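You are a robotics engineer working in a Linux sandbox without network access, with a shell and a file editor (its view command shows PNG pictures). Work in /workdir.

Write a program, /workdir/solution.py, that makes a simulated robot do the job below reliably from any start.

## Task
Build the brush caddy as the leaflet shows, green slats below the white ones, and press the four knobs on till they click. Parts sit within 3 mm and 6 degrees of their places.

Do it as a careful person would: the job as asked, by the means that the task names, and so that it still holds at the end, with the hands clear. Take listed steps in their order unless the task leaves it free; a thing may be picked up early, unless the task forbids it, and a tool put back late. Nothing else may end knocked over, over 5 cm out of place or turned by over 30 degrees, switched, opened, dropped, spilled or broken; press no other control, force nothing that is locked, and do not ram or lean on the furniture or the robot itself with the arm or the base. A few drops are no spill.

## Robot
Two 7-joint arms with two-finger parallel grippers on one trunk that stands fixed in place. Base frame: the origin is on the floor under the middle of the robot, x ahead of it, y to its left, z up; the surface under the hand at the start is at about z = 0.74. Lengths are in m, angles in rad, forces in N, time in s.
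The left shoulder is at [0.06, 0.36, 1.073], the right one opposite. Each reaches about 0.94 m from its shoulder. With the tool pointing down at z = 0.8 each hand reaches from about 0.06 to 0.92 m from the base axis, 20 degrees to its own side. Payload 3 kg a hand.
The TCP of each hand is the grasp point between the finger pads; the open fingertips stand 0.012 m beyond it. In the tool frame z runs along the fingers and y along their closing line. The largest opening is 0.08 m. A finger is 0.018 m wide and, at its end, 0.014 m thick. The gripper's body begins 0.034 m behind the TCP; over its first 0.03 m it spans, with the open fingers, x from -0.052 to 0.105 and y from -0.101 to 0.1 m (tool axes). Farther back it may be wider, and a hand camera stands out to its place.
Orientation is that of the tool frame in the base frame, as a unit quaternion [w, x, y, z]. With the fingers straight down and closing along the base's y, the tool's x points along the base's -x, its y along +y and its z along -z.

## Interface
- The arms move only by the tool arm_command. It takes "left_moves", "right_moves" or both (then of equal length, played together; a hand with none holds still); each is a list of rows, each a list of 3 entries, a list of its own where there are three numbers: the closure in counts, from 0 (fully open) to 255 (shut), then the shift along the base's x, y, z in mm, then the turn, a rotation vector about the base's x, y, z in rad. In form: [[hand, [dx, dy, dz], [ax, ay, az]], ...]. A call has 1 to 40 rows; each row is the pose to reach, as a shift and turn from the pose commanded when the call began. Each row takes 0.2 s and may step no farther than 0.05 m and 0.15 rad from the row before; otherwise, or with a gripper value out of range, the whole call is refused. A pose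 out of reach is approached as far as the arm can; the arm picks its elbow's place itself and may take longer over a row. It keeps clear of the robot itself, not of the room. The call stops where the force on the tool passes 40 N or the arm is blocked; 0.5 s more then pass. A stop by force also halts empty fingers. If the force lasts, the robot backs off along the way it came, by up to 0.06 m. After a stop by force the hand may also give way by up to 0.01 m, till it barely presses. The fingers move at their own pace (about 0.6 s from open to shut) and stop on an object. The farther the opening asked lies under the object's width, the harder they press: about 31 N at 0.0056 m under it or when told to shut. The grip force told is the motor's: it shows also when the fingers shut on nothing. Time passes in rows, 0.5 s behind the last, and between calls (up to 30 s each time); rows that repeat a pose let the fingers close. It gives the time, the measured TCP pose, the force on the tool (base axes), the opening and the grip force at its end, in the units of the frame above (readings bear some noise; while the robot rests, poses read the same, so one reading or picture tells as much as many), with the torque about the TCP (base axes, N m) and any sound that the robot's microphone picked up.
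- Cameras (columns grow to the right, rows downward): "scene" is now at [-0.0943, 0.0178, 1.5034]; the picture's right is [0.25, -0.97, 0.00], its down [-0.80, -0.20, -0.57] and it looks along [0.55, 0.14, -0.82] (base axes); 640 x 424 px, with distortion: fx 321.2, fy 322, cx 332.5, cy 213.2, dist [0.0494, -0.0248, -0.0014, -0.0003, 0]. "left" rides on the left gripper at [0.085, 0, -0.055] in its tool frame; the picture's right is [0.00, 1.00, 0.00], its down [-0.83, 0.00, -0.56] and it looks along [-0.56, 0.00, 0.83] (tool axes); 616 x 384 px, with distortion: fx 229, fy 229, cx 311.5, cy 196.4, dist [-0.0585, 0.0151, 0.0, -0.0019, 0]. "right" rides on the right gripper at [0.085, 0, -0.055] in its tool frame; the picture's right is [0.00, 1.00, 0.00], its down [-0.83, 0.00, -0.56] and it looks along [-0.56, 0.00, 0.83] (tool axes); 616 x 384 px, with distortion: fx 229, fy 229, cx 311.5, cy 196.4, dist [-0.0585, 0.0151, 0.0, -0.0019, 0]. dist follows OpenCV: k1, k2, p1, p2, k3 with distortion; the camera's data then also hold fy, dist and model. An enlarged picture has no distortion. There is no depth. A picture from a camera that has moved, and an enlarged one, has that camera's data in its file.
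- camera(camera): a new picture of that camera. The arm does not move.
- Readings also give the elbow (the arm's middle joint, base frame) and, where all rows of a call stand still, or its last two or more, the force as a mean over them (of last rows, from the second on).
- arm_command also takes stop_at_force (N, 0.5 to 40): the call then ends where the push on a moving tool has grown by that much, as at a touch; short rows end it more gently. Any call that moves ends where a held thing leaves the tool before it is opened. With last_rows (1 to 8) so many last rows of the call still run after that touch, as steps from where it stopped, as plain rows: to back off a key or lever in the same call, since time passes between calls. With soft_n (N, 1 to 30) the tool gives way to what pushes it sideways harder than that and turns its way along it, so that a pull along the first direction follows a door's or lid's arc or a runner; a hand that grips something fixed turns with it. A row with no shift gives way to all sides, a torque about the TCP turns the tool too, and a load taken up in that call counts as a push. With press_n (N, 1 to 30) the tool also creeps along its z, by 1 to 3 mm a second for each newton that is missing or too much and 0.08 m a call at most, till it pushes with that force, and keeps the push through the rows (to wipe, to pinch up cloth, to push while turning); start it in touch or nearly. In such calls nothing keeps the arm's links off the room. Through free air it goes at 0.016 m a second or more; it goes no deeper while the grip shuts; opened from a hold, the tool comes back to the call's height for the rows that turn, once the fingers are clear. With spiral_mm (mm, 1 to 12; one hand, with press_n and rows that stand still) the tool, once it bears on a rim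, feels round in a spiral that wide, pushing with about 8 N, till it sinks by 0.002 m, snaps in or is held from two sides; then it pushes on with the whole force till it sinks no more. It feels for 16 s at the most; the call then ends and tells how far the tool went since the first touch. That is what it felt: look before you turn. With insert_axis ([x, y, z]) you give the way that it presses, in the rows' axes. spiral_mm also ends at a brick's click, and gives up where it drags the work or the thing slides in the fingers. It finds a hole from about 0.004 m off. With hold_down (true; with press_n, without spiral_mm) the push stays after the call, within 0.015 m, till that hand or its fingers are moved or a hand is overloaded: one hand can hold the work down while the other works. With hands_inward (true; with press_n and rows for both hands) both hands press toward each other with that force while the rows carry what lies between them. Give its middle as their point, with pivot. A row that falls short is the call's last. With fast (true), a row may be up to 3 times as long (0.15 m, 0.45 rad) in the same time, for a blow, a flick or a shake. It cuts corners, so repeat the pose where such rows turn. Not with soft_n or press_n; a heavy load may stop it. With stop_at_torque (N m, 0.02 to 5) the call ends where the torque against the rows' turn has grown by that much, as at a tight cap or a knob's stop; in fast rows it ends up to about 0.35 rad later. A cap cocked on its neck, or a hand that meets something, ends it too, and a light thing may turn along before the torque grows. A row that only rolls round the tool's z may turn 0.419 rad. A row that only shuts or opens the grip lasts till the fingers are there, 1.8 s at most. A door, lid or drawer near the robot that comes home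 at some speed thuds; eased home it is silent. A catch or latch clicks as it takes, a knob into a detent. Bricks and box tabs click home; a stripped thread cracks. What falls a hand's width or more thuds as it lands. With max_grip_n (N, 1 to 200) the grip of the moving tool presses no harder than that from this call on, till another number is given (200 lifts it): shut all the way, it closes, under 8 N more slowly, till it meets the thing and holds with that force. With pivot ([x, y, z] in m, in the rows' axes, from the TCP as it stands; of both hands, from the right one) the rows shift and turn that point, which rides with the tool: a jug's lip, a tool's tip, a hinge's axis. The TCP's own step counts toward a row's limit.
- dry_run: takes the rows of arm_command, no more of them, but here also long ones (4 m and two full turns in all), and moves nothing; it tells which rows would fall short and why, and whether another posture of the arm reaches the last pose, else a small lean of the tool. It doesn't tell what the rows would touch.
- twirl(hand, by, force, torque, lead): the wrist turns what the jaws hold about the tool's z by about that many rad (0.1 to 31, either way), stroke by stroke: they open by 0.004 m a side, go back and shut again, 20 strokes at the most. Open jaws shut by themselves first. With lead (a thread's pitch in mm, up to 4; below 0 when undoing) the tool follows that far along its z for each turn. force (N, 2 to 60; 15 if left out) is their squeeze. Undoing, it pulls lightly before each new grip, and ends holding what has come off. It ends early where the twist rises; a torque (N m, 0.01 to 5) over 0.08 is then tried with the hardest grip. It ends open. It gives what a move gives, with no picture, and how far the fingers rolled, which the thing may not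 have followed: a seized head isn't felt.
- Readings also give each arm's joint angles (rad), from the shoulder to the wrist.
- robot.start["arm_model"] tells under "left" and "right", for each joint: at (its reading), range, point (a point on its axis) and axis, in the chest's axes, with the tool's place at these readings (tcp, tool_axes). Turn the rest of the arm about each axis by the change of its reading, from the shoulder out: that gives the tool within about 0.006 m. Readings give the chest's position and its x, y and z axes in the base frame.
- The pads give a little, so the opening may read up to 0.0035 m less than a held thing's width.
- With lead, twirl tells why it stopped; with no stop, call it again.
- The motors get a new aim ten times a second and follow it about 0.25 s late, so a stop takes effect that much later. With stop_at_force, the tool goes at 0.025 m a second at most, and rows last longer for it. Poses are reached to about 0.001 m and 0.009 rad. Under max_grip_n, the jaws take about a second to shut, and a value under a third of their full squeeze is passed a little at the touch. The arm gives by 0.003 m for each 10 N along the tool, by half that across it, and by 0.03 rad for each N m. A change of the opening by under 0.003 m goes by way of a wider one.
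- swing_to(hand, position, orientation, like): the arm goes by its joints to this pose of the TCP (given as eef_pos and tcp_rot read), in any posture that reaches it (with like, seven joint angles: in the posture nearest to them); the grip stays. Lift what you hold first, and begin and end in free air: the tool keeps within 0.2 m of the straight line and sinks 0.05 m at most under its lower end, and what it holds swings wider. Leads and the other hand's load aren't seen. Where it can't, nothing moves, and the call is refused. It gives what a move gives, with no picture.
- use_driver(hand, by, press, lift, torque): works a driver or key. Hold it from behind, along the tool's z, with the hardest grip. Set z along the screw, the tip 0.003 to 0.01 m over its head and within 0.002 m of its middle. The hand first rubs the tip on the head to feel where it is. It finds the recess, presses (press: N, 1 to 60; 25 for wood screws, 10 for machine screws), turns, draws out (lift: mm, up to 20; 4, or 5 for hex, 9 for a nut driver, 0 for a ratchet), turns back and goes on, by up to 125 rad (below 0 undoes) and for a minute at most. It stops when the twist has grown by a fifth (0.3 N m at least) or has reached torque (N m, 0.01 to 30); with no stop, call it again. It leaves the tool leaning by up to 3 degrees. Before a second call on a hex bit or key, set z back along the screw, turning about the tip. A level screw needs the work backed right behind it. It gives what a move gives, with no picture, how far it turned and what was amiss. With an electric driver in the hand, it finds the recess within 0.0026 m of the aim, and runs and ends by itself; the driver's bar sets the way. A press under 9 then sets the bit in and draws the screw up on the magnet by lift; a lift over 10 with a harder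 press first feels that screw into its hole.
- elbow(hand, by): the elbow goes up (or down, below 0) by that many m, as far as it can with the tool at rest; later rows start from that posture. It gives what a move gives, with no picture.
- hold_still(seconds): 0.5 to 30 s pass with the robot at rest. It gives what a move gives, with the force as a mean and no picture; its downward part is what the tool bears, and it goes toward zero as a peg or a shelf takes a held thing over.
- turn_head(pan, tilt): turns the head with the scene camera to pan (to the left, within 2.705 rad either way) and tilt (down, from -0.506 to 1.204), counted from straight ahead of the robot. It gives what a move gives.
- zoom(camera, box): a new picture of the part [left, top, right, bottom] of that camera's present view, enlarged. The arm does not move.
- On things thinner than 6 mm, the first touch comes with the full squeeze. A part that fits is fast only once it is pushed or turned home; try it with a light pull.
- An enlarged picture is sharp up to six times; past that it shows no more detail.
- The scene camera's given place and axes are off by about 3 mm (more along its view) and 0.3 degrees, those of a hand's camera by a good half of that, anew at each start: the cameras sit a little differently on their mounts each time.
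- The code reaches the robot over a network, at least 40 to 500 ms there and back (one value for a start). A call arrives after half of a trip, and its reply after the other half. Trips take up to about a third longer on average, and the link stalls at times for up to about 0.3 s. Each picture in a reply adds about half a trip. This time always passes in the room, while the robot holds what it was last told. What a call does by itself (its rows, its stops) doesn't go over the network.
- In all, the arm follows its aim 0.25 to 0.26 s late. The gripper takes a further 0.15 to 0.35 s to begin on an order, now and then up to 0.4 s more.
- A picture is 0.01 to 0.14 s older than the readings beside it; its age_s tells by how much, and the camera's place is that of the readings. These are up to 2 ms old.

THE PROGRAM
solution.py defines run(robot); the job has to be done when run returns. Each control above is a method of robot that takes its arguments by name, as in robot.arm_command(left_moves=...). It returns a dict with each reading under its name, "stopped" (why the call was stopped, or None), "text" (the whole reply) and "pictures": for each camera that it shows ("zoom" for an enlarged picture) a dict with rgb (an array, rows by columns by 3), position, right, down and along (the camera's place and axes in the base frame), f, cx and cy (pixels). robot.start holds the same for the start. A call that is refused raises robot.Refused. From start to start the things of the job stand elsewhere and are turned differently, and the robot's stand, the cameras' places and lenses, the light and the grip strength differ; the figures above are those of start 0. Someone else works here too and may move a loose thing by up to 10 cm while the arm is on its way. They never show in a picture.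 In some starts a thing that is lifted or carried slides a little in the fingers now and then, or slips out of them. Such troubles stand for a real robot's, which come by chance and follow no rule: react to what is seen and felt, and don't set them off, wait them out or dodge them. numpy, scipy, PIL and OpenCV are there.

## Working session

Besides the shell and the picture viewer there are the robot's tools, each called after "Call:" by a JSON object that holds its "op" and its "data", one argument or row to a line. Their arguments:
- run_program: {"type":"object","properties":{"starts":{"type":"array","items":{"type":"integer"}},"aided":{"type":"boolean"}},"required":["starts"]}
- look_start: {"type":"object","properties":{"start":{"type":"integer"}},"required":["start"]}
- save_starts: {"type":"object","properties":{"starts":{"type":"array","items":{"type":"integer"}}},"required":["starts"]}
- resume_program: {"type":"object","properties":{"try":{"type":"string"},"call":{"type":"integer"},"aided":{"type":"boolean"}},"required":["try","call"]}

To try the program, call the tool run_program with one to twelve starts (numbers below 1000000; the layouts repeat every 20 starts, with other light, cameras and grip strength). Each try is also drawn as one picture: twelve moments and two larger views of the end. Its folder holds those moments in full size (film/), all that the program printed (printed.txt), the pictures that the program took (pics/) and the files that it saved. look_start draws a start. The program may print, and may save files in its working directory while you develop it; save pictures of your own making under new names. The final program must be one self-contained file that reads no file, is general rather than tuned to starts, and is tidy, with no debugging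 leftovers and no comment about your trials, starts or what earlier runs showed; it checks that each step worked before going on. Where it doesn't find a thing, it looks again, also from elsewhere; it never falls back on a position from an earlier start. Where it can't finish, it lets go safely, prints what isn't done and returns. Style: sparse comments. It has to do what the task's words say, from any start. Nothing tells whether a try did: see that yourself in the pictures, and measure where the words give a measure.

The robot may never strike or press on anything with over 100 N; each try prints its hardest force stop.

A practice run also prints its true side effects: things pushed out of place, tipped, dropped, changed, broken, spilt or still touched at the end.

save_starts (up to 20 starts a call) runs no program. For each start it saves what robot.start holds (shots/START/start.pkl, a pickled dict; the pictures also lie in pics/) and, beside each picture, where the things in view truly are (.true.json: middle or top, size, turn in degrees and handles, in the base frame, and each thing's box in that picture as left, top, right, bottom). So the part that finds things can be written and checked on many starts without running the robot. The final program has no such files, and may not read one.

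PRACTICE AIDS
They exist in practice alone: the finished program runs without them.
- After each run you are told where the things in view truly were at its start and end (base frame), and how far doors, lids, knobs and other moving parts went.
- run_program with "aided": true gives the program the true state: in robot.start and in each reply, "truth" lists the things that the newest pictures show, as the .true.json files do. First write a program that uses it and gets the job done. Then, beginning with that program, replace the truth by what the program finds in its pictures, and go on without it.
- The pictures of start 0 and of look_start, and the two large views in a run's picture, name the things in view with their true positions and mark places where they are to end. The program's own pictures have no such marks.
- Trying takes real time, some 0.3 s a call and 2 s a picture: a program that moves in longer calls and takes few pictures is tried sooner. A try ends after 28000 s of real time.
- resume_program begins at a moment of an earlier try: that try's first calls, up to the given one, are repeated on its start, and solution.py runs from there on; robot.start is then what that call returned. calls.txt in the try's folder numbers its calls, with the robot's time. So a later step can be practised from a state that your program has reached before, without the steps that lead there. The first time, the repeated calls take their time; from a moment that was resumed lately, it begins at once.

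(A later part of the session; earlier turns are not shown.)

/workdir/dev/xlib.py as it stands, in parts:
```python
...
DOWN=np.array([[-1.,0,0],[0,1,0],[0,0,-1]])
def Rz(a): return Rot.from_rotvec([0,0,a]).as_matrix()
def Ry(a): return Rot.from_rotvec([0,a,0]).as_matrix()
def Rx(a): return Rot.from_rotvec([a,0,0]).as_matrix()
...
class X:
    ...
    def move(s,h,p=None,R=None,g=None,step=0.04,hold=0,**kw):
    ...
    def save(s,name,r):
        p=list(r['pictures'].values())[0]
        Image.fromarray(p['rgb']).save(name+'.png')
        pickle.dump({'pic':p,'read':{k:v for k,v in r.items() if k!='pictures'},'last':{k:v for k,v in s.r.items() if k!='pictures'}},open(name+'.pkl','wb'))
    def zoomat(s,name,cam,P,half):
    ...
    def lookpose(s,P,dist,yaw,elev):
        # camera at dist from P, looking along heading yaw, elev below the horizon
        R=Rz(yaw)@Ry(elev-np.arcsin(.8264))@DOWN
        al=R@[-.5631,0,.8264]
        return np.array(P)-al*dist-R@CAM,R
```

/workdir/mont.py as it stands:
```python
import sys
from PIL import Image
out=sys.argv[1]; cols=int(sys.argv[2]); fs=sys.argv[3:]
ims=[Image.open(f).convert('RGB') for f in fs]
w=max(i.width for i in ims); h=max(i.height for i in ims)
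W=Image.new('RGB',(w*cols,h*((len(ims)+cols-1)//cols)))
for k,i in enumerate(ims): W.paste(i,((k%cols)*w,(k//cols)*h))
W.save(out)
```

View /workdir/pics/m.png

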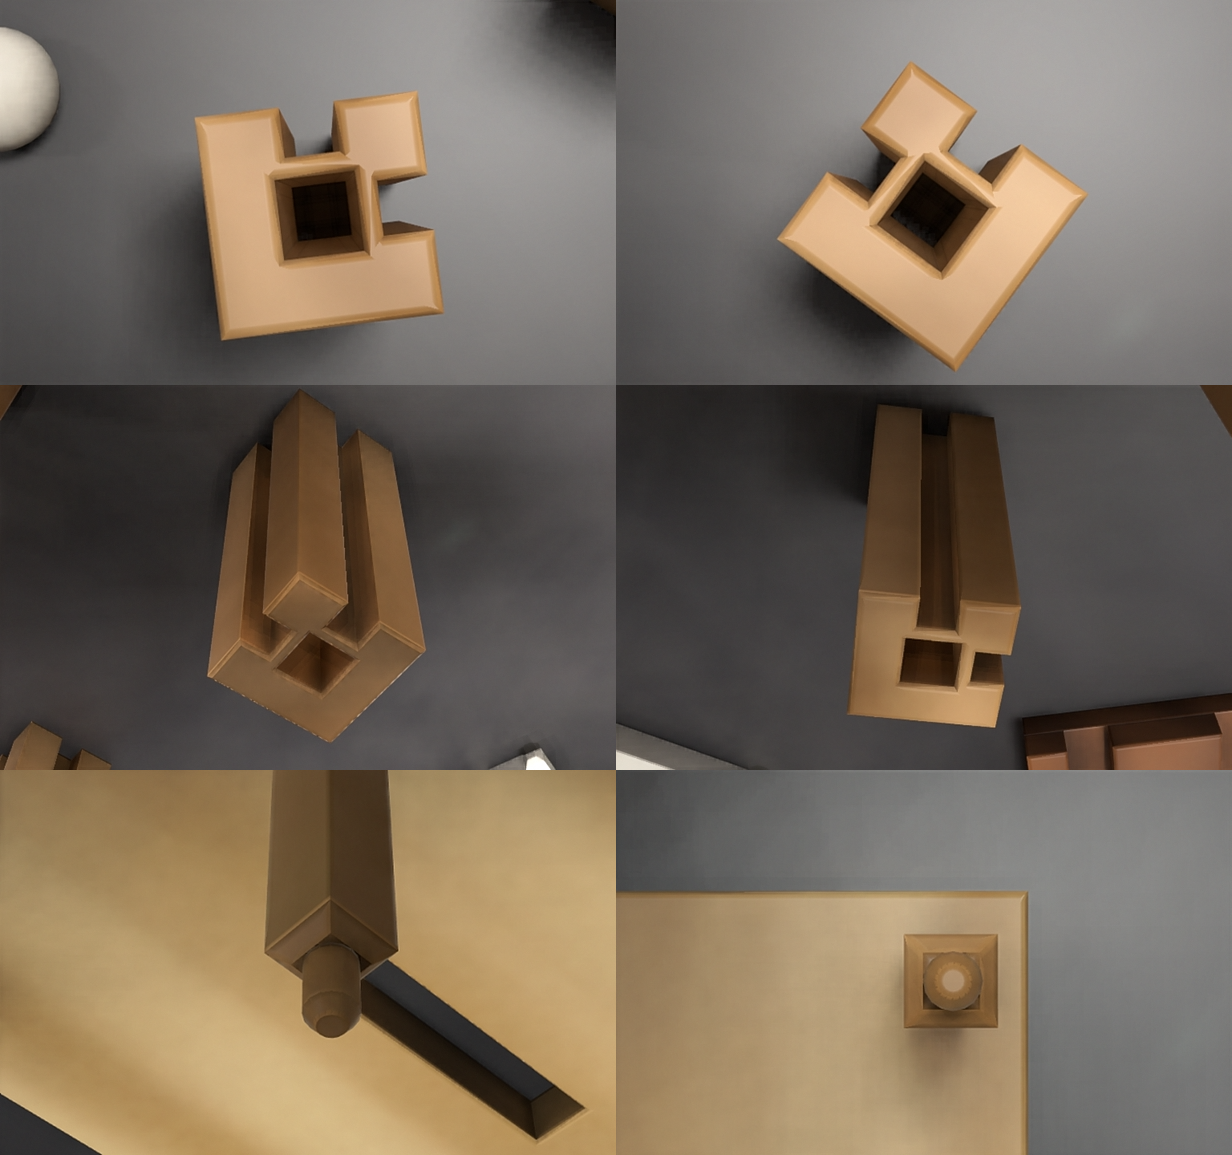

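View /workdir/pics/m2.png

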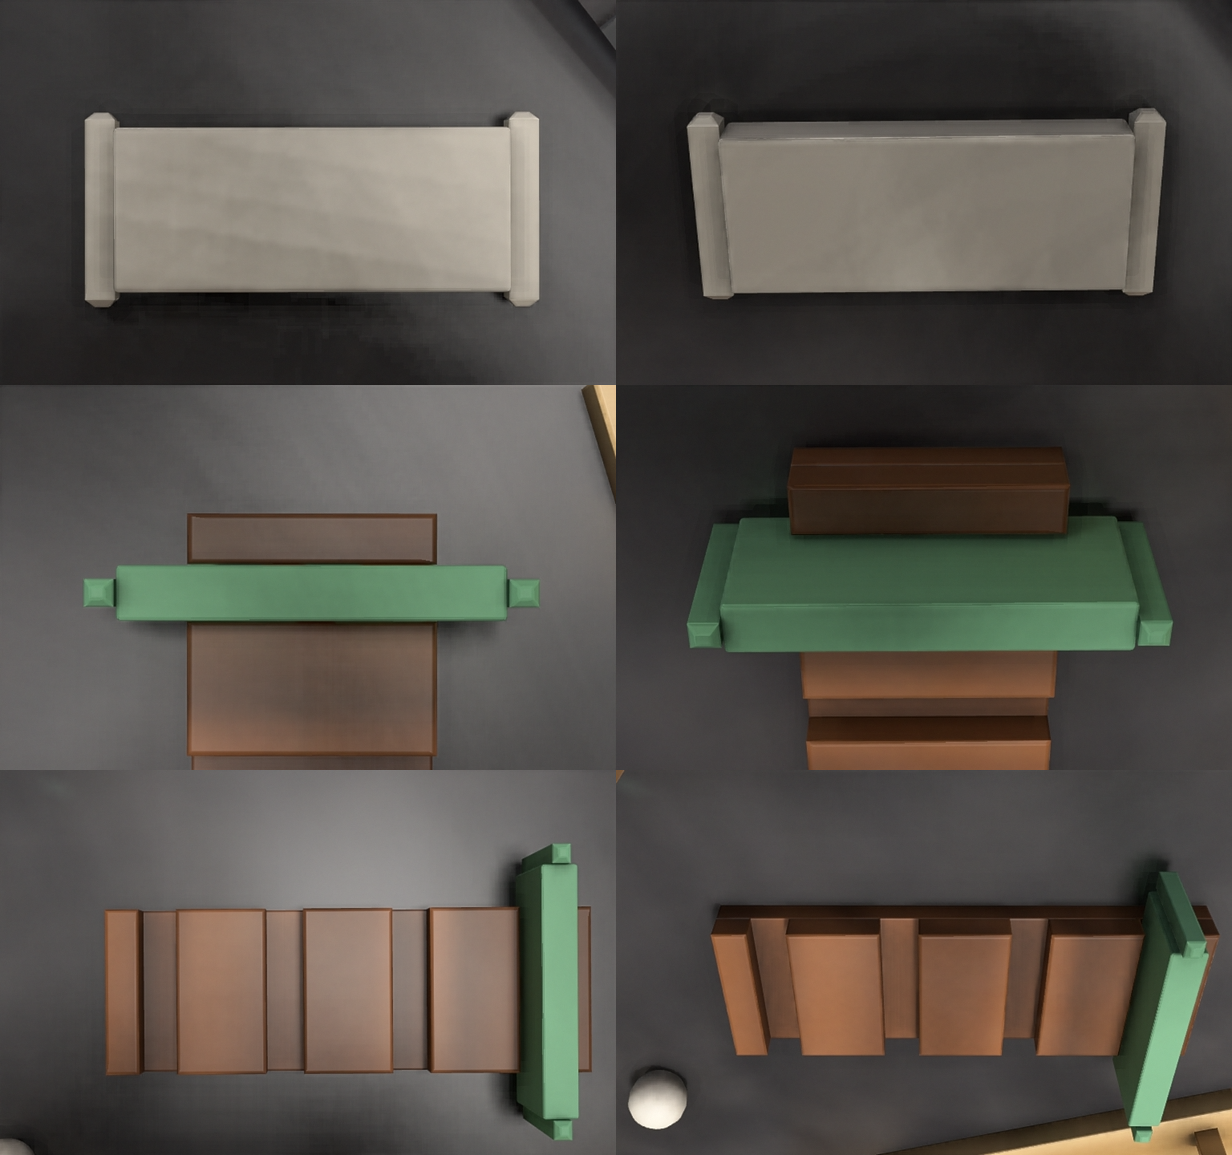

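View /workdir/pics/m3.png

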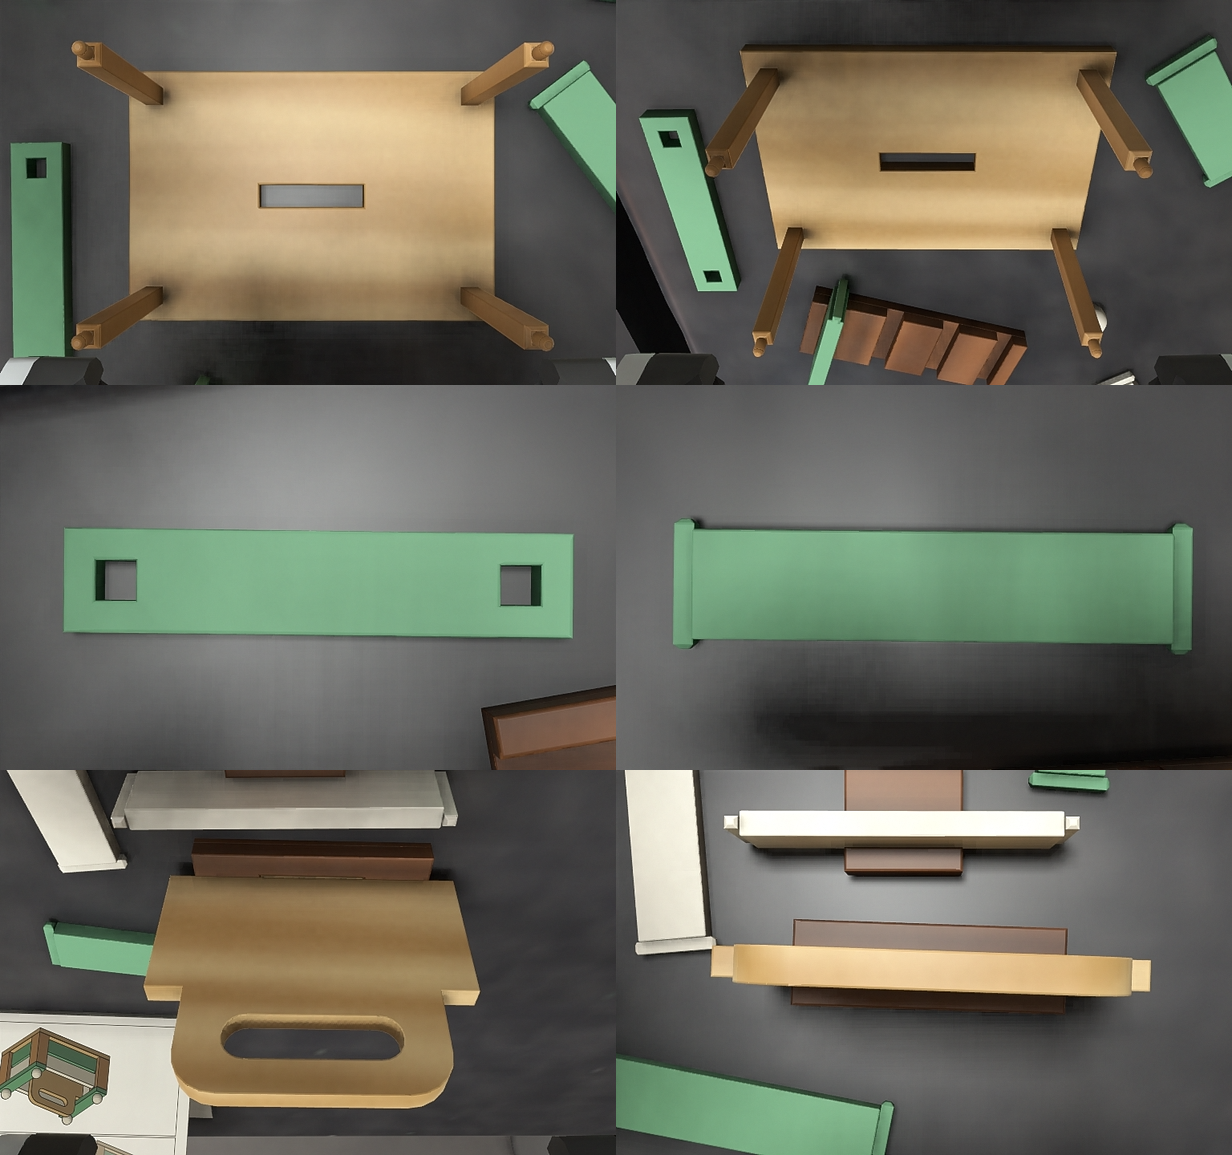

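```bash
cd /workdir; cat > dev/meas.py <<'E'
import pickle, numpy as np
def load(f): return pickle.load(open(f,'rb'))['pic']
def ray(p,u,v): return p['along']+p['right']*(u-p['cx'])/p['f']+p['down']*(v-p['cy'])/p['f']
def onz(p,u,v,z):
    d=ray(p,u,v); return p['position']+d*(z-p['position'][2])/d[2]
def onplane(p,u,v,P,n):
    d=ray(p,u,v); return p['position']+d*((np.array(P)-p['position'])@n)/(d@n)
def tri(obs):
    A=np.zeros((3,3));b=np.zeros(3)
    for p,u,v in obs:
        d=ray(p,u,v);d/=np.linalg.norm(d);M=np.eye(3)-np.outer(d,d);A+=M;b+=M@p['position']
    return np.linalg.solve(A,b)
E
python3 - <<'E'
import sys; sys.path.insert(0,'dev')
from meas import *
np.set_printoptions(precision=1,suppress=True)
d='runs/004_start0/'
def loc(name,pts,z,yaw,c=None):
    p=load(d+name+'.pkl'); P=np.array([onz(p,u,v,z) for u,v in pts])[:,:2]
    c=P[:4].mean(0) if c is None else np.array(c)
    a=np.radians(yaw); R=np.array([[np.cos(a),np.sin(a)],[-np.sin(a),np.cos(a)]])
    print(name,c*1000); print(((P-c)@R.T*1000).T)
loc('post_top',[(194.5,117),(416,91),(443.5,313),(221,340),(276,176),(359,167),(370,253),(284,262),(279,108),(334,101),(285,158),(339,152),(426,175),(433,229),(378,181),(384,234)],0.825,97)
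loc('ssup_top',[(117,180.5),(506,180),(506,236),(117,236),(84,193),(113,193),(113,222),(84,222),(509,193),(539,193),(539,222),(509,222),(93,202),(104,213)],0.7835,-111)
loc('ss_top',[(114,127),(510,127),(510,292),(114,292)],0.752,-41)
loc('ss_top',[(85,120),(539,119),(539,300),(85,301),(93,113),(107,113),(93,307)],0.749,-41)
loc('ls_top',[(693-616,530-385),(1173-616,534-385),(1172-616,643-385),(692-616,639-385)],0.752,-4)
loc('ls_top',[(675-616,523-385),(1193-616,528-385),(1191-616,649-385),(673-616,644-385),(684-616,518-385),(683-616,649-385)],0.749,-4)
loc('rail_top',[(64.5,527-385),(573.5,534-385),(573,638-385),(64,631-385),(95,559-385),(137,560-385),(137,601-385),(95,600-385),(500,564.5-385),(542,565-385),(542,606-385),(500,605.5-385)],0.752,170)
loc('floor_top',[(129.5,72),(494,71.5),(494.5,320),(129.5,320.5),(259,184),(364.5,184),(364.5,208),(259,208)],0.752,-4)
a=load(d+'floor_top.pkl');b=load(d+'floor_o.pkl')
print(tri([(a,129.5,72),(b,740-616,53)])*1000, tri([(a,494,71.5),(b,1117-616,53)])*1000, tri([(a,259,184),(b,879-616,153)])*1000)
print(tri([(a,76,46),(b,711-616,171)])*1000, tri([(a,550,46),(b,1146-616,173)])*1000)
loc('floor_top',[(76,46),(550,46),(550,345),(76,345)],0.858,-4)
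loc('peg_top',[(904-616,934-770),(997-616,934-770),(997-616,1027-770),(904-616,1027-770)],0.847,-4)
loc('peg_top',[(923-616,953-770),(980-616,953-770),(980-616,1010-770),(923-616,1010-770)],0.849,-4)
loc('rack_top',[(106,910-770),(591,907-770),(591,1072-770),(106,1073-770),(139,910-770),(177,910-770),(265,910-770),(304,910-770),(392,910-770),(430,910-770)],0.756,-21)
a=load(d+'rack_top.pkl');b=load(d+'rack_o.pkl')
print('rack',tri([(a,177,910-770),(b,787-616,935-770)])*1000,tri([(a,392,1073-770),(b,1003-616,1055-770)])*1000)
b=load(d+'handle_o.pkl')
ya=np.radians(-92); e=np.array([np.cos(ya),np.sin(ya),0]); n=np.array([-e[1],e[0],0]); C=np.array([.546,.463,.74])
for u,v in [(170,876),(454,881),(144,986),(480,991),(183,987),(443,990),(172,1050),(453,1050),(220,1092),(400,1095),(221,1034),(404,1035),(300,1014),(300,1059),(260,876),(365,878)]:
    q=onplane(b,u,v-770,C-n*0.006,n)-C; print((u,v),round(q@e*1000,1),round(q[2]*1000,1))
loc('handle_top',[(793-616,919-770),(1067-616,928-770),(1065-616,1013-770),(791-616,1004-770)],0.757,-92)
b=load(d+'peg_o.pkl'); 
c=onz(load(d+'peg_top.pkl'),953-616,981-770,0.858); print(c)
for u,v in [(331,1024),(331,1003),(331,899),(331,925),(265,950),(398,950),(302,1000),(361,1000)]:
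    n=np.array([np.cos(np.radians(-50)),np.sin(np.radians(-50)),0])
    print((u,v),(onplane(b,u,v-770,c,n)-[c[0],c[1],.74])*1000, (onplane(b,u,v-770,c-n*0.00707,n)-[c[0],c[1],.74])*1000)
E
```

```text
post_top [ 417.9 -239.1]
[[-14.6  14.7  14.7 -14.7  -4.9   6.    6.1  -5.3  -3.5   3.8  -3.5   3.7
   14.6  14.7   8.3   8.2]
 [ 14.8  14.6 -14.7 -14.7   5.8   5.6  -5.7  -5.5  14.6  14.6   8.    7.9
    3.5  -3.6   3.5  -3.5]]
ssup_top [337.4  25.3]
[[ 41.4 -41.4 -41.4  41.4  48.4  42.3  42.2  48.4 -42.  -48.4 -48.4 -42.
   46.5  44.2]
 [ -5.7  -6.1   5.8   6.1  -3.   -3.1   3.1   3.1  -3.4  -3.4   2.8   2.8
   -1.1   1.2]]
ss_top [ 278.9 -278.7]
[[ 41.6 -41.4 -41.6  41.4]
 [-17.1 -17.5  17.1  17.6]]
ss_top [ 278.9 -278.6]
[[ 48.4 -48.2 -48.4  48.2  46.7  43.7  46.5]
 [-18.9 -19.6  18.8  19.6 -20.4 -20.4  20.9]]
ls_top [373.6 540.8]
[[-75.9  75.9  75.9 -75.9]
 [ 17.2  17.3 -17.1 -17.3]]
ls_top [373.8 540.9]
[[-82.8  83.1  82.7 -83.  -79.9 -79.8]
 [ 19.4  19.3 -19.4 -19.3  21.1 -20.9]]
rail_top [279.3 381.4]
[[ 15.7  14.1 -15.8 -14.1   6.6   6.3  -5.4  -5.2   5.3   5.2  -6.6  -6.5]
 [ 73.  -73.1 -73.   73.1  64.3  52.2  52.2  64.2 -52.  -64.1 -64.1 -52. ]]
floor_top [426.1 173.3]
[[-107.   106.8  107.  -106.8  -31.    30.8   30.8  -31. ]
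 [  72.6   73.1  -72.6  -73.     7.     7.    -7.1   -7.1]]
[323.8 253.5 750.9] [538.3 239.  750.9] [395.3 182.5 750.5]
[336.7 238.5 856. ] [522.4 225.4 856.9]
floor_top [425.9 173.2]
[[-92.8  92.8  92.7 -92.6]
 [ 58.4  58.6 -58.5 -58.5]]
peg_top [337.  241.1]
[[-5.  -4.9  5.   4.9]
 [-4.9  5.   4.9 -5. ]]
peg_top [337.2 241.1]
[[-3. -3.  3.  3.]
 [-3.  3.  3. -3.]]
rack_top [399.4   3.8]
[[ 87.5 -87.7 -87.6  87.8  75.6  61.8  30.   15.9 -15.9 -29.6]
 [-29.5 -29.8  29.8  29.5 -29.4 -29.4 -29.2 -29.2 -29.  -29. ]]
rack [446.5 -45.5 758.6] [395.1  37.  759.3]
(170, 876) 80.9 17.2
(454, 881) -88.4 16.6
(144, 986) 80.8 99.9
(480, 991) -87.7 99.8
(183, 987) 61.5 100.1
(443, 990) -68.9 99.5
(172, 1050) 61.3 136.6
(453, 1050) -68.2 134.6
(220, 1092) 37.4 157.4
(400, 1095) -41.0 157.9
(221, 1034) 39.9 127.6
(404, 1035) -46.2 126.7
(300, 1014) 3.0 115.5
(300, 1059) 2.8 140.5
(260, 876) 27.8 15.6
(365, 878) -35.0 15.5
handle_top [548.3 466.7]
[[ 69.8 -69.3 -69.8  69.3]
 [-21.4 -21.8  21.4  21.7]]
[0.3 0.2 0.9]
(331, 1024) [ -0.3  -0.3 119.5] [ -4.9   5.1 127.1]
(331, 1003) [ -0.3  -0.3 116.4] [ -4.9   5.1 124.3]
(331, 899) [-0.2 -0.2 99.5] [ -4.8   5.2 108.5]
(331, 925) [ -0.2  -0.2 104. ] [ -4.8   5.2 112.7]
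(265, 950) [ -5.6  -4.7 108.1] [ -9.8   1.  116.5]
(398, 950) [  5.1   4.3 108.2] [  0.2   9.4 116.6]
(302, 1000) [ -2.5  -2.1 116. ] [ -7.    3.4 123.8]
(361, 1000) [  2.    1.7 116. ] [ -2.7   6.9 123.8]
```

```bash
cd /workdir; cat > dev/e2.py <<'E'
def run(robot):
    x=X(robot); x.scene=robot.start['pictures']['scene']
    d=np.radians
    P=np.array([0.5,-0.2,1.05])
    x.move('right',P,DOWN,hold=2)
    T=P+[0,0,0.06]
    p,R=x.lookpose(T,0.45,d(-90),0)
    x.move('left',p,R,hold=2)
    for yaw in (0,90,180):
        x.move('right',P,Rz(d(yaw-(1 if yaw==180 else 0)))@DOWN,hold=2); x.zoomat(f'g{yaw}','left',T,0.11)
        if yaw==90:
            x.zoomat('fing_open','left',P+[0,0,0.02],0.05)
            x.move('right',g=255,hold=3); x.zoomat('fing_shut','left',P+[0,0,0.02],0.05); print(x.r['text'])
            x.move('right',g=128,hold=3); x.move('right',g=200,hold=3); x.move('right',g=60,hold=3); x.move('right',g=0,hold=3)
        if yaw==0:
            x.zoomat('fing_side','left',P+[0,0,0.02],0.05)
            x.zoomat('arm_side','left',P+[0,0,0.15],0.22)
    x.move('right',P,Rz(d(90))@DOWN,hold=2)
    x.move('right',P,Rz(d(0))@DOWN,hold=2)
    x.move('right',P,Rz(d(-90))@DOWN,hold=2); x.zoomat('g-90','left',T,0.11)
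    x.move('right',P,Rz(d(90))@Ry(d(90))@DOWN@Rz(0) if 0 else Rz(d(0))@DOWN,hold=2)
    x.move('right',P+[0,0,0.06],Rx(d(90))@DOWN,hold=2); x.zoomat('gfront','left',T,0.11)
    x.move('right',P,DOWN,hold=2)
    x.move('left',[0.4,0.4,1.1],DOWN)
    def look(h,name,P,dist,yaw,elev,half):
        p,R=x.lookpose(P,dist,d(yaw),d(elev))
        x.move(h,p,R,hold=2); x.zoomat(name,h,P,half)
    sc=x.scene
    def onz(u,v,z):
        dd=sc['along']+sc['right']*(u-sc['cx'])/sc['f']+sc['down']*(v-sc['cy'])/sc['f']; return sc['position']+dd*(z-sc['position'][2])/dd[2]
    K=onz(383,187,0.751); print(K)
    look('right','knob_top',K,0.2,0,90,0.025)
    look('right','knob_o',K,0.25,0,35,0.025)
    x.save('full',robot.camera(camera='right'))
E
cat dev/xlib.py dev/e2.py > solution.py
```

```text
(no output)
```

Call:
{"op": "run_program", "data": {
  "starts": [0]
}}

```text
start 0: the program ran to its end; ended at 60 s after 31 calls; force stops 0; side effects: none; picture: runs/005_start0/film.png
truly, at the start (base frame, m): caddy floor middle [0.423, 0.174, 0.799], turned -4.0 degrees; grooved post middle [0.416, -0.24, 0.782], turned 97.0 degrees; grooved post middle [0.564, -0.238, 0.782], turned 140.0 degrees; grooved post middle [0.452, -0.151, 0.782], turned 143.0 degrees; grooved post middle [0.365, -0.172, 0.782], turned 149.0 degrees; long slat middle [0.371, 0.542, 0.746], turned -4.0 degrees; long slat middle [0.622, 0.36, 0.746], turned -101.0 degrees; long slat middle [0.479, 0.45, 0.765], turned -90.0 degrees; long slat middle [0.456, 0.325, 0.746], turned 5.0 degrees; short slat middle [0.335, 0.026, 0.765], turned -111.0 degrees; short slat middle [0.599, 0.192, 0.746], turned 123.0 degrees; short slat middle [0.596, -0.108, 0.746], turned -57.0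 degrees; short slat middle [0.278, -0.281, 0.746], turned -41.0 degrees; handle board middle [0.546, 0.463, 0.821], turned -92.0 degrees; top rail middle [0.277, 0.378, 0.746], turned 170.0 degrees; top rail middle [0.26, 0.143, 0.746], turned -3.0 degrees
truly, at the end (base frame, m): caddy floor middle [0.423, 0.174, 0.799], turned -4.0 degrees; grooved post middle [0.416, -0.24, 0.782], turned 97.0 degrees; grooved post middle [0.564, -0.238, 0.782], turned 140.0 degrees; grooved post middle [0.452, -0.151, 0.782], turned 143.0 degrees; grooved post middle [0.365, -0.172, 0.782], turned 149.0 degrees; long slat middle [0.371, 0.542, 0.746], turned -4.0 degrees; long slat middle [0.622, 0.36, 0.746], turned -101.0 degrees; long slat middle [0.479, 0.45, 0.765], turned -90.0 degrees; long slat middle [0.456, 0.325, 0.746], turned 5.0 degrees; short slat middle [0.335, 0.026, 0.765], turned -111.0 degrees; short slat middle [0.599, 0.192, 0.746], turned 123.0 degrees; short slat middle [0.596, -0.108, 0.746], turned -57.0 degrees; short slat middle [0.278, -0.281, 0.746], turned -41.0 degrees; handle board middle [0.546, 0.463, 0.821], turned -92.0 degrees; top rail middle [0.277, 0.378, 0.746], turned 170.0 degrees; top rail middle [0.26, 0.143, 0.746], turned -3.0 degrees
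 right t 14.8 err [0.  0.  0.1] [0. 0. 0.] F [-0.9, 0.1, -0.5] w 0.0003 None
fing_shut [270, 150, 352, 201] 1713.9
clock: 14.8
left_eef_pos: [0.4993, 0.1563, 1.1501]
left_tcp_rot: [0.331, 0.625, 0.626, -0.329]
left_wrist_force: [-0.4, 0.4, -0.1]
left_mean force: [-0.15, 0.02, 0.07]
left_torque: [-0.01, 0.03, -0.04]
left_grip_width: 0.0799
left_gripper_force: 0.0
left_joint angles: [0.595, -0.346, -0.403, 2.386, 0.965, 1.079, -1.857]
left_elbow: [0.0495, 0.4056, 1.3945]
right_eef_pos: [0.499, -0.2001, 1.0507]
right_tcp_rot: [0.001, 0.707, -0.707, -0.001]
right_wrist_force: [-0.9, 0.1, -0.5]
right_mean force: [0.13, 0.02, 0.1]
right_torque: [-0.01, 0.03, -0.01]
right_grip_width: 0.0003
right_gripper_force: 24.1
right_joint angles: [0.284, -0.216, 0.063, 2.367, 0.016, 0.993, -1.232]
right_elbow: [0.0728, -0.3524, 1.3965]
right joints allow a turn about the tool's z of: [3.316, -2.443]
chest position: [0.0, 0.0001, 1.073]
chest axes: [[1.0, 0.0, 0.0], [0.0, 1.0, 0.0], [0.0, 0.0, 1.0]]
head pan, tilt: [0.25, 0.963]
move right t 17.2 err [ 0.  -0.1  0. ] [0. 0. 0.] F [0.2, 0.7, 0.8] w 0.0401 None
move right t 19.1 err [0. 0. 0.] [-0.    -0.    -0.001] F [0.1, 0.5, 0.3] w 0.017 None
move right t 21.3 err [0. 0. 0.] [0. 0. 0.] F [0.9, -0.3, -0.4] w 0.0614 None
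move right t 23.2 err [0. 0. 0.] [0. 0. 0.] F [-0.3, -0.2, 0.9] w 0.0802 None
move right t 26.8 err [ 0.6  0.7 -0.2] [ 0.002 -0.    -0.001] F [-1.0, 1.1, 0.6] w 0.0802 None
g180 [221, 140, 401, 252] 774.3
move right t 30.8 err [-0.6  0.3 -0.1] [ 0.003 -0.     0.   ] F [-0.2, -0.3, 0.2] w 0.0802 None
move right t 34.3 err [ 0.4 -0.1  1.2] [ 0.     0.004 -0.002] F [0.4, 0.3, -0.3] w 0.0802 None
move right t 37.9 err [ 0.  -0.5 -0.8] [-0.     0.003  0.003] F [0.2, -0.8, -0.6] w 0.0802 None
g-90 [221, 140, 401, 252] 774.3
move right t 41.9 err [-0.1  0.3  0. ] [0.002 0.004 0.   ] F [0.0, -1.0, -0.1] w 0.0802 None
move right t 45.4 err [ 0.4 -0.1  0. ] [-0.003  0.003 -0.008] F [1.1, 0.7, 0.1] w 0.0802 None
gfront [221, 140, 401, 252] 774.3
move right t 49.4 err [-0.2  0.7  0.2] [0.006 0.002 0.   ] F [0.6, 0.4, 0.4] w 0.0802 None
move left t 52.8 err [-0.3  0.8  0.1] [-0.004 -0.004  0.002] F [-0.2, -0.2, 1.3] w 0.0799 None
[0.54418613 0.02281504 0.751     ]
move right t 55.5 err [-0.6 -2.8 -0.8] [-0.     0.005  0.006] F [-0.6, 0.2, -0.3] w 0.0802 None
knob_top [268, 168, 361, 226] 1511.0
move right t 58.5 err [0.3 2.5 1.7] [ 0.002 -0.004 -0.002] F [0.6, -0.1, -0.8] w 0.0802 None
knob_o [272, 171, 345, 217] 1911.9
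```

```bash
cd /workdir; cat > dev/grid.py <<'E'
import sys; sys.path.insert(0,'dev')
from meas import *
import cv2
from scipy.spatial.transform import Rotation as Rot
d='runs/005_start0/'
for n in ['g0','g90','g180','g-90','gfront','fing_open','fing_shut','fing_side','arm_side']:
    D=pickle.load(open(d+n+'.pkl','rb')); p=D['pic']; P=np.array(D['read'].get('right_eef_pos',D['last']['right_eef_pos']))
    im=p['rgb'].copy()
    def pr(Q):
        q=Q-p['position']; return (int(round(p['cx']+p['f']*(q@p['right'])/(q@p['along']))),int(round(p['cy']+p['f']*(q@p['down'])/(q@p['along']))))
    st=10 if 'fing' in n else (50 if 'arm' in n else 20)
    ov=im.copy()
    for k in range(-400,401,st):
        cv2.line(ov,pr(P+[k/1000,0,-.3]),pr(P+[k/1000,0,.5]),(255,0,0) if k==0 else (0,255,255),1)
        cv2.line(ov,pr(P+[-.4,0,k/1000]),pr(P+[.4,0,k/1000]),(255,0,0) if k==0 else (0,255,255),1)
    im=cv2.addWeighted(im,.75,ov,.25,0)
    cv2.putText(im,n+f' {st}mm',(5,15),0,.5,(255,255,0))
    cv2.imwrite('pics/'+n+'.png',im[:,:,::-1])
E
python3 dev/grid.py; cd pics; python3 ../mont.py m.png 2 g0.png g90.png g180.png g-90.png gfront.png arm_side.png; python3 ../mont.py m2.png 2 fing_open.png fing_shut.png fing_side.png ../runs/005_start0/knob_top.png ../runs/005_start0/knob_o.png ../runs/005_start0/full.png
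```

```text
(no output)
```

View /workdir/pics/m.png

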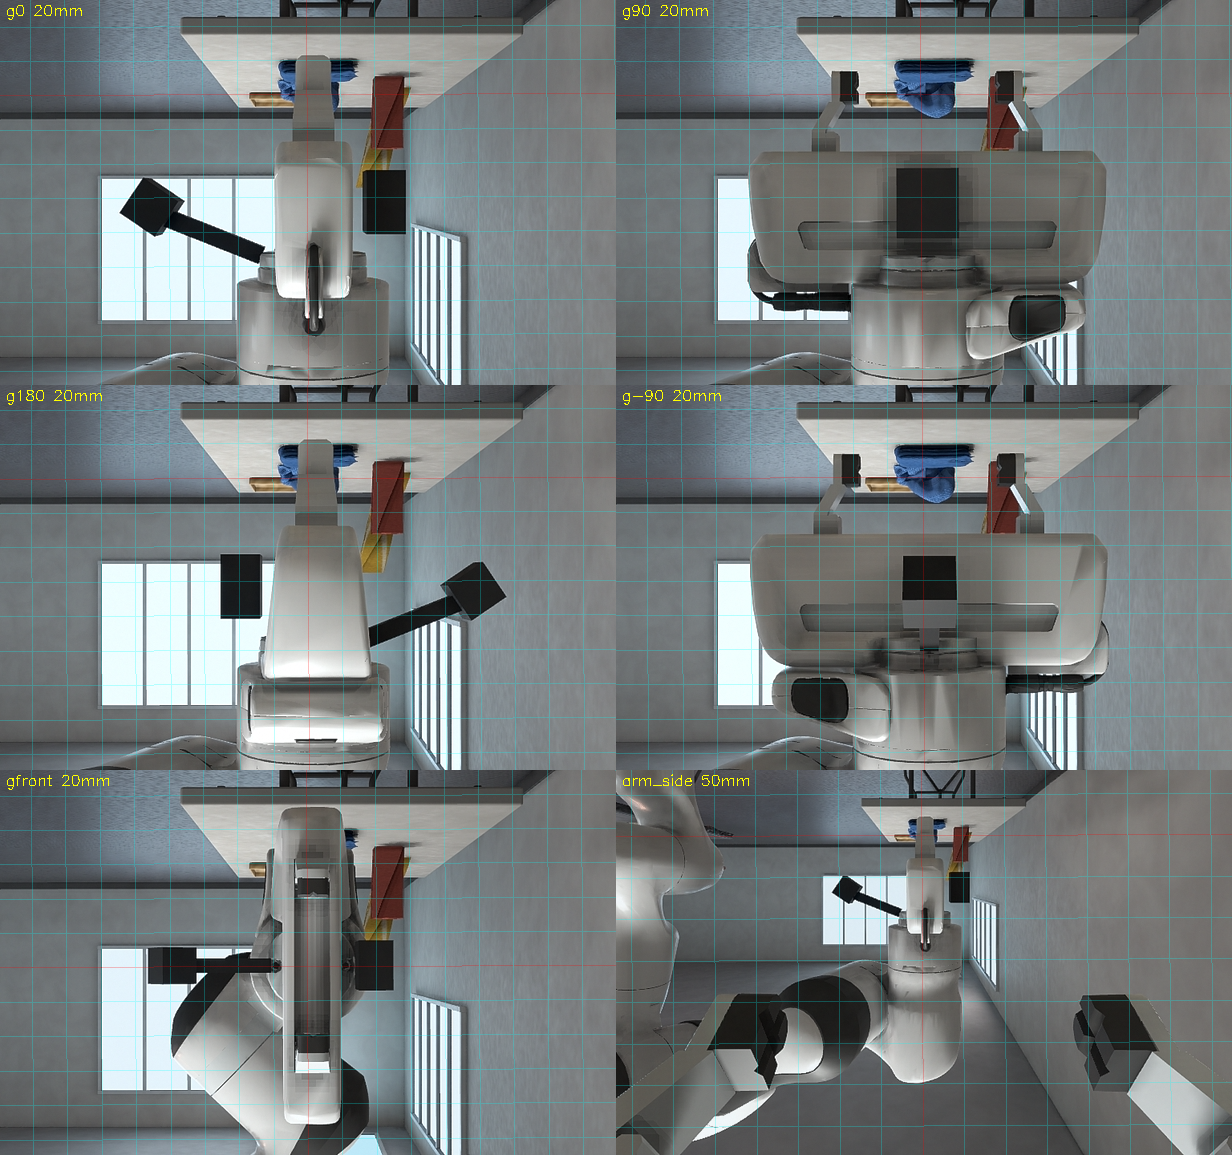

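View /workdir/pics/m2.png

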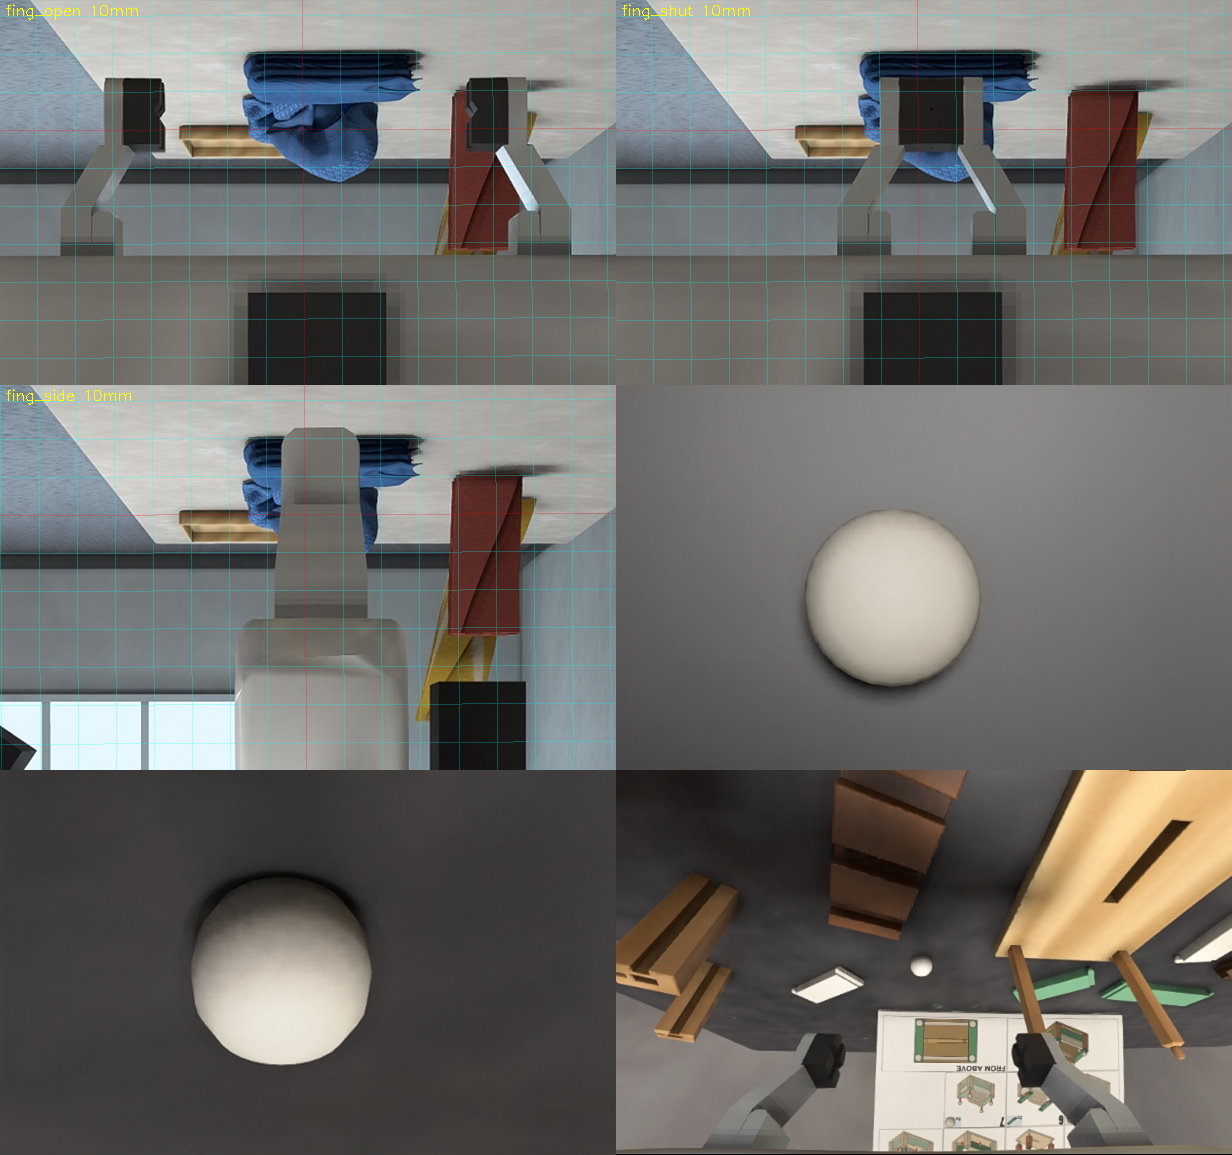

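```bash
cd /workdir
cat > dev/e3.py <<'E'
def run(robot):
    x=X(robot); x.scene=robot.start['pictures']['scene']
    d=np.radians
    x.move('left',[0.35,0.5,1.15],DOWN)
    r=robot.dry_run(right_moves=[[0,[0,0,-200],[0,0,0]],[0,[100,500,-200],[0,0,2.5]],[0,[600,500,-200],[0,0,2.5]],[0,[100,0,-100],[0,0,-3]]])
    print({k:v for k,v in r.items()})
    r=robot.dry_run(right_moves=[[0,[0,0,-200],[0,0,0]]])
    print({k:v for k,v in r.items()})
    def fine(h,p,R,n=2):
        x.move(h,p,R,hold=1)
        for i in range(n): x.move(h,p,R)
    F=np.array([0.4232,0.174,0.74]); fy=d(-4)
    posts=[((0.452,-0.151),143,(-1,-1),0),((0.365,-0.172),149,(1,-1),90),((0.416,-0.24),97,(-1,1),270),((0.564,-0.238),140,(1,1),180)]
    for (px,py),yaw,(sx,sy),ty in posts:
        dy=(ty-4-yaw+180)%360-180
        g=min([(yaw+90*k+180)%360-180 for k in range(4)],key=lambda a:max(abs(a-25),abs(a+dy-45)))
        print('post',g,g+dy)
        R=Rz(d(g))@DOWN
        x.move('right',[px,py,0.98],R,g=60)
        fine('right',[px,py,0.845],R,1)
        fine('right',[px,py,0.819],R,1)
        x.move('right',g=255); print(x.r['right_gripper_force'])
        x.move('right',[px,py,0.98],R)
        T=F+Rz(fy)@[sx*.092,sy*.058,0]; R=Rz(d(g+dy))@DOWN
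        x.move('right',T+[0,0,0.24],R)
        fine('right',T+[0,0,0.203],R,2)
        x.save('p%d'%ty,robot.camera(camera='right'))
        x.move('right',T+[0,0,0.087],R,stop_at_force=8); print(x.r['text'])
        x.move('right',g=60)
        x.move('right',T+[0,0,0.24],R)
    x.move('right',[0.4,-0.3,1.1],DOWN)
    # hand-over of the flat long slat by the left hand
    c=np.array([0.371,0.542,0.746]); e=Rz(d(-4))@[1,0,0]; R=Rz(d(-4))@DOWN
    p=c+e*0.04+[0,0,0.0075]
    x.move('left',p+[0,0,.2],R,g=70); fine('left',p+[0,0,.03],R,1); fine('left',p,R,1); x.move('left',g=255)
    x.move('left',p+[0,0,.3],R)
    H=np.array([0.5,0,1.05]); RA=Rx(d(-45))@DOWN; RB=Rx(d(45))@DOWN
    x.move('left',H+[0.04,0,0]-RA[:,2]*0.0075,RA)
    pB=H+[-0.025,0,0]-RB[:,2]*0.013
    x.move('right',pB-RB[:,2]*0.08,RB,g=150)
    x.save('hb',robot.camera(camera='right')); x.save('ha',robot.camera(camera='left'))
    x.move('right',pB,RB,step=0.02,hold=1); print(x.r['text'])
    x.zoomat('hs','scene',H+[0,0,0.05],0.15)
    x.move('right',g=255); print(x.r['text'])
    x.move('left',g=70); x.move('left',H+[0.04,0,0]-RA[:,2]*0.1,RA)
    x.save('hb2',robot.camera(camera='right'))
E
cat dev/xlib.py dev/e3.py > solution.py
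```

```text
(no output)
```

Call:
{"op": "run_program", "data": {
  "starts": [0],
  "aided": true
}}

```text
start 0: the program ran to its end; ended at 140 s after 81 calls; force stops 0; side effects: none; picture: runs/006_start0/film.png
truly, at the start (base frame, m): caddy floor middle [0.423, 0.174, 0.799], turned -4.0 degrees; grooved post middle [0.416, -0.24, 0.782], turned 97.0 degrees; grooved post middle [0.564, -0.238, 0.782], turned 140.0 degrees; grooved post middle [0.452, -0.151, 0.782], turned 143.0 degrees; grooved post middle [0.365, -0.172, 0.782], turned 149.0 degrees; long slat middle [0.371, 0.542, 0.746], turned -4.0 degrees; long slat middle [0.622, 0.36, 0.746], turned -101.0 degrees; long slat middle [0.479, 0.45, 0.765], turned -90.0 degrees; long slat middle [0.456, 0.325, 0.746], turned 5.0 degrees; short slat middle [0.335, 0.026, 0.765], turned -111.0 degrees; short slat middle [0.599, 0.192, 0.746], turned 123.0 degrees; short slat middle [0.596, -0.108, 0.746], turned -57.0 degrees; short slat middle [0.278, -0.281, 0.746], turned -41.0 degrees; handle board middle [0.546, 0.463, 0.821], turned -92.0 degrees; top rail middle [0.277, 0.378, 0.746], turned 170.0 degrees; top rail middle [0.26, 0.143, 0.746], turned -3.0 degrees
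truly, at the end (base frame, m): caddy floor middle [0.424, 0.173, 0.799], turned -4.0 degrees; grooved post middle [0.336, 0.237, 0.794], turned -95.0 degrees; grooved post middle [0.52, 0.224, 0.794], turned 176.0 degrees; grooved post middle [0.328, 0.122, 0.794], turned -5.0 degrees; grooved post middle [0.511, 0.108, 0.794], turned 86.0 degrees; long slat middle [0.368, 0.639, 0.746], turned -4.0 degrees; long slat middle [0.622, 0.36, 0.746], turned -101.0 degrees; long slat middle [0.479, 0.45, 0.765], turned -90.0 degrees; long slat middle [0.456, 0.325, 0.746], turned 5.0 degrees; short slat middle [0.335, 0.026, 0.765], turned -111.0 degrees; short slat middle [0.599, 0.192, 0.746], turned 123.0 degrees; short slat middle [0.596, -0.108, 0.746], turned -57.0 degrees; short slat middle [0.278, -0.281, 0.746], turned -41.0 degrees; handle board middle [0.546, 0.463, 0.821], turned -92.0 degrees; top rail middle [0.277, 0.378, 0.746], turned 170.0 degrees; top rail middle [0.26, 0.143, 0.746], turned -3.0 degrees
 None
move left t 123.2 err [0.  0.1 0.2] [ 0.006  0.002 -0.   ] F [0.6, 1.1, -0.2] w 0.0 None
move left t 125.6 err [ 0.9  1.  -0.1] [ 0.004 -0.004 -0.004] F [0.8, 0.1, -0.6] w 0.0 None
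move left t 129.3 err [-1.2  1.  -0.1] [-0.003  0.004  0.   ] F [1.0, -0.9, -0.6] w 0.0 None
move right t 131.4 err [ 0.9 -1.6  1.9] [-0.004  0.004 -0.   ] F [0.3, 0.8, 0.1] w 0.0324 None
move right t 134.3 err [ 0.2 -0.4 -1.9] [ 0.    -0.006 -0.   ] F [-0.4, 0.0, 0.2] w 0.0324 None
clock: 134.3
left_eef_pos: [0.5393, 0.0067, 1.0551]
left_tcp_rot: [-0.002, -0.001, 0.923, -0.385]
left_wrist_force: [-0.3, 0.4, 0.4]
left_torque: [0.02, -0.05, -0.01]
left_grip_width: 0.0
left_gripper_force: 24.1
left_joint angles: [0.656, 0.047, -0.148, 2.182, 1.07, 0.796, -0.23]
left_elbow: [0.1452, 0.3103, 1.3829]
right_eef_pos: [0.4752, -0.0096, 1.0573]
right_tcp_rot: [0.003, -0.001, 0.924, 0.383]
right_wrist_force: [-0.4, 0.0, 0.2]
right_torque: [0.04, 0.05, -0.03]
right_grip_width: 0.0324
right_gripper_force: 0.0
right_joint angles: [0.826, -0.122, -0.234, 2.377, 1.075, 0.696, -0.213]
right_elbow: [0.1027, -0.3427, 1.3975]
right joints allow a turn about the tool's z of: [2.269, -3.316]
chest position: [0.0, 0.0002, 1.073]
chest axes: [[1.0, 0.0001, 0.0], [-0.0001, 1.0, 0.0], [0.0, 0.0, 1.0]]
head pan, tilt: [0.25, 0.963]
hs [301, 23, 523, 169] 937.4
move right t 136.3 err [ 0.  -0.2  0.1] [0. 0. 0.] F [0.0, 0.4, 0.0] w 0.0001 None
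clock: 136.3
left_eef_pos: [0.5392, 0.0065, 1.0551]
left_tcp_rot: [-0.002, -0.001, 0.923, -0.385]
left_wrist_force: [0.3, 0.0, 0.2]
left_mean force: [0.35, -0.18, 0.24]
left_torque: [0.03, -0.01, 0.04]
left_grip_width: 0.0
left_gripper_force: 24.2
left_joint angles: [0.656, 0.047, -0.148, 2.182, 1.07, 0.796, -0.23]
left_elbow: [0.1452, 0.3103, 1.3829]
right_eef_pos: [0.4752, -0.0098, 1.0574]
right_tcp_rot: [0.003, -0.001, 0.924, 0.383]
right_wrist_force: [0.0, 0.4, 0.0]
right_mean force: [0.07, 0.13, -0.06]
right_torque: [-0.01, 0.01, -0.01]
right_grip_width: 0.0001
right_gripper_force: 24.4
right_joint angles: [0.826, -0.122, -0.234, 2.377, 1.075, 0.696, -0.213]
right_elbow: [0.1027, -0.3427, 1.3975]
right joints allow a turn about the tool's z of: [2.269, -3.316]
chest position: [0.0, 0.0001, 1.073]
chest axes: [[1.0, 0.0, 0.0], [0.0, 1.0, 0.0], [0.0, 0.0, 1.0]]
head pan, tilt: [0.25, 0.963]
move left t 137.7 err [0. 0. 0.] [0. 0. 0.] F [-0.2, 0.1, -0.3] w 0.0582 None
move left t 139.1 err [ 1.  -1.8  2.4] [0.004 0.002 0.004] F [1.0, -0.9, 0.6] w 0.0582 None
```

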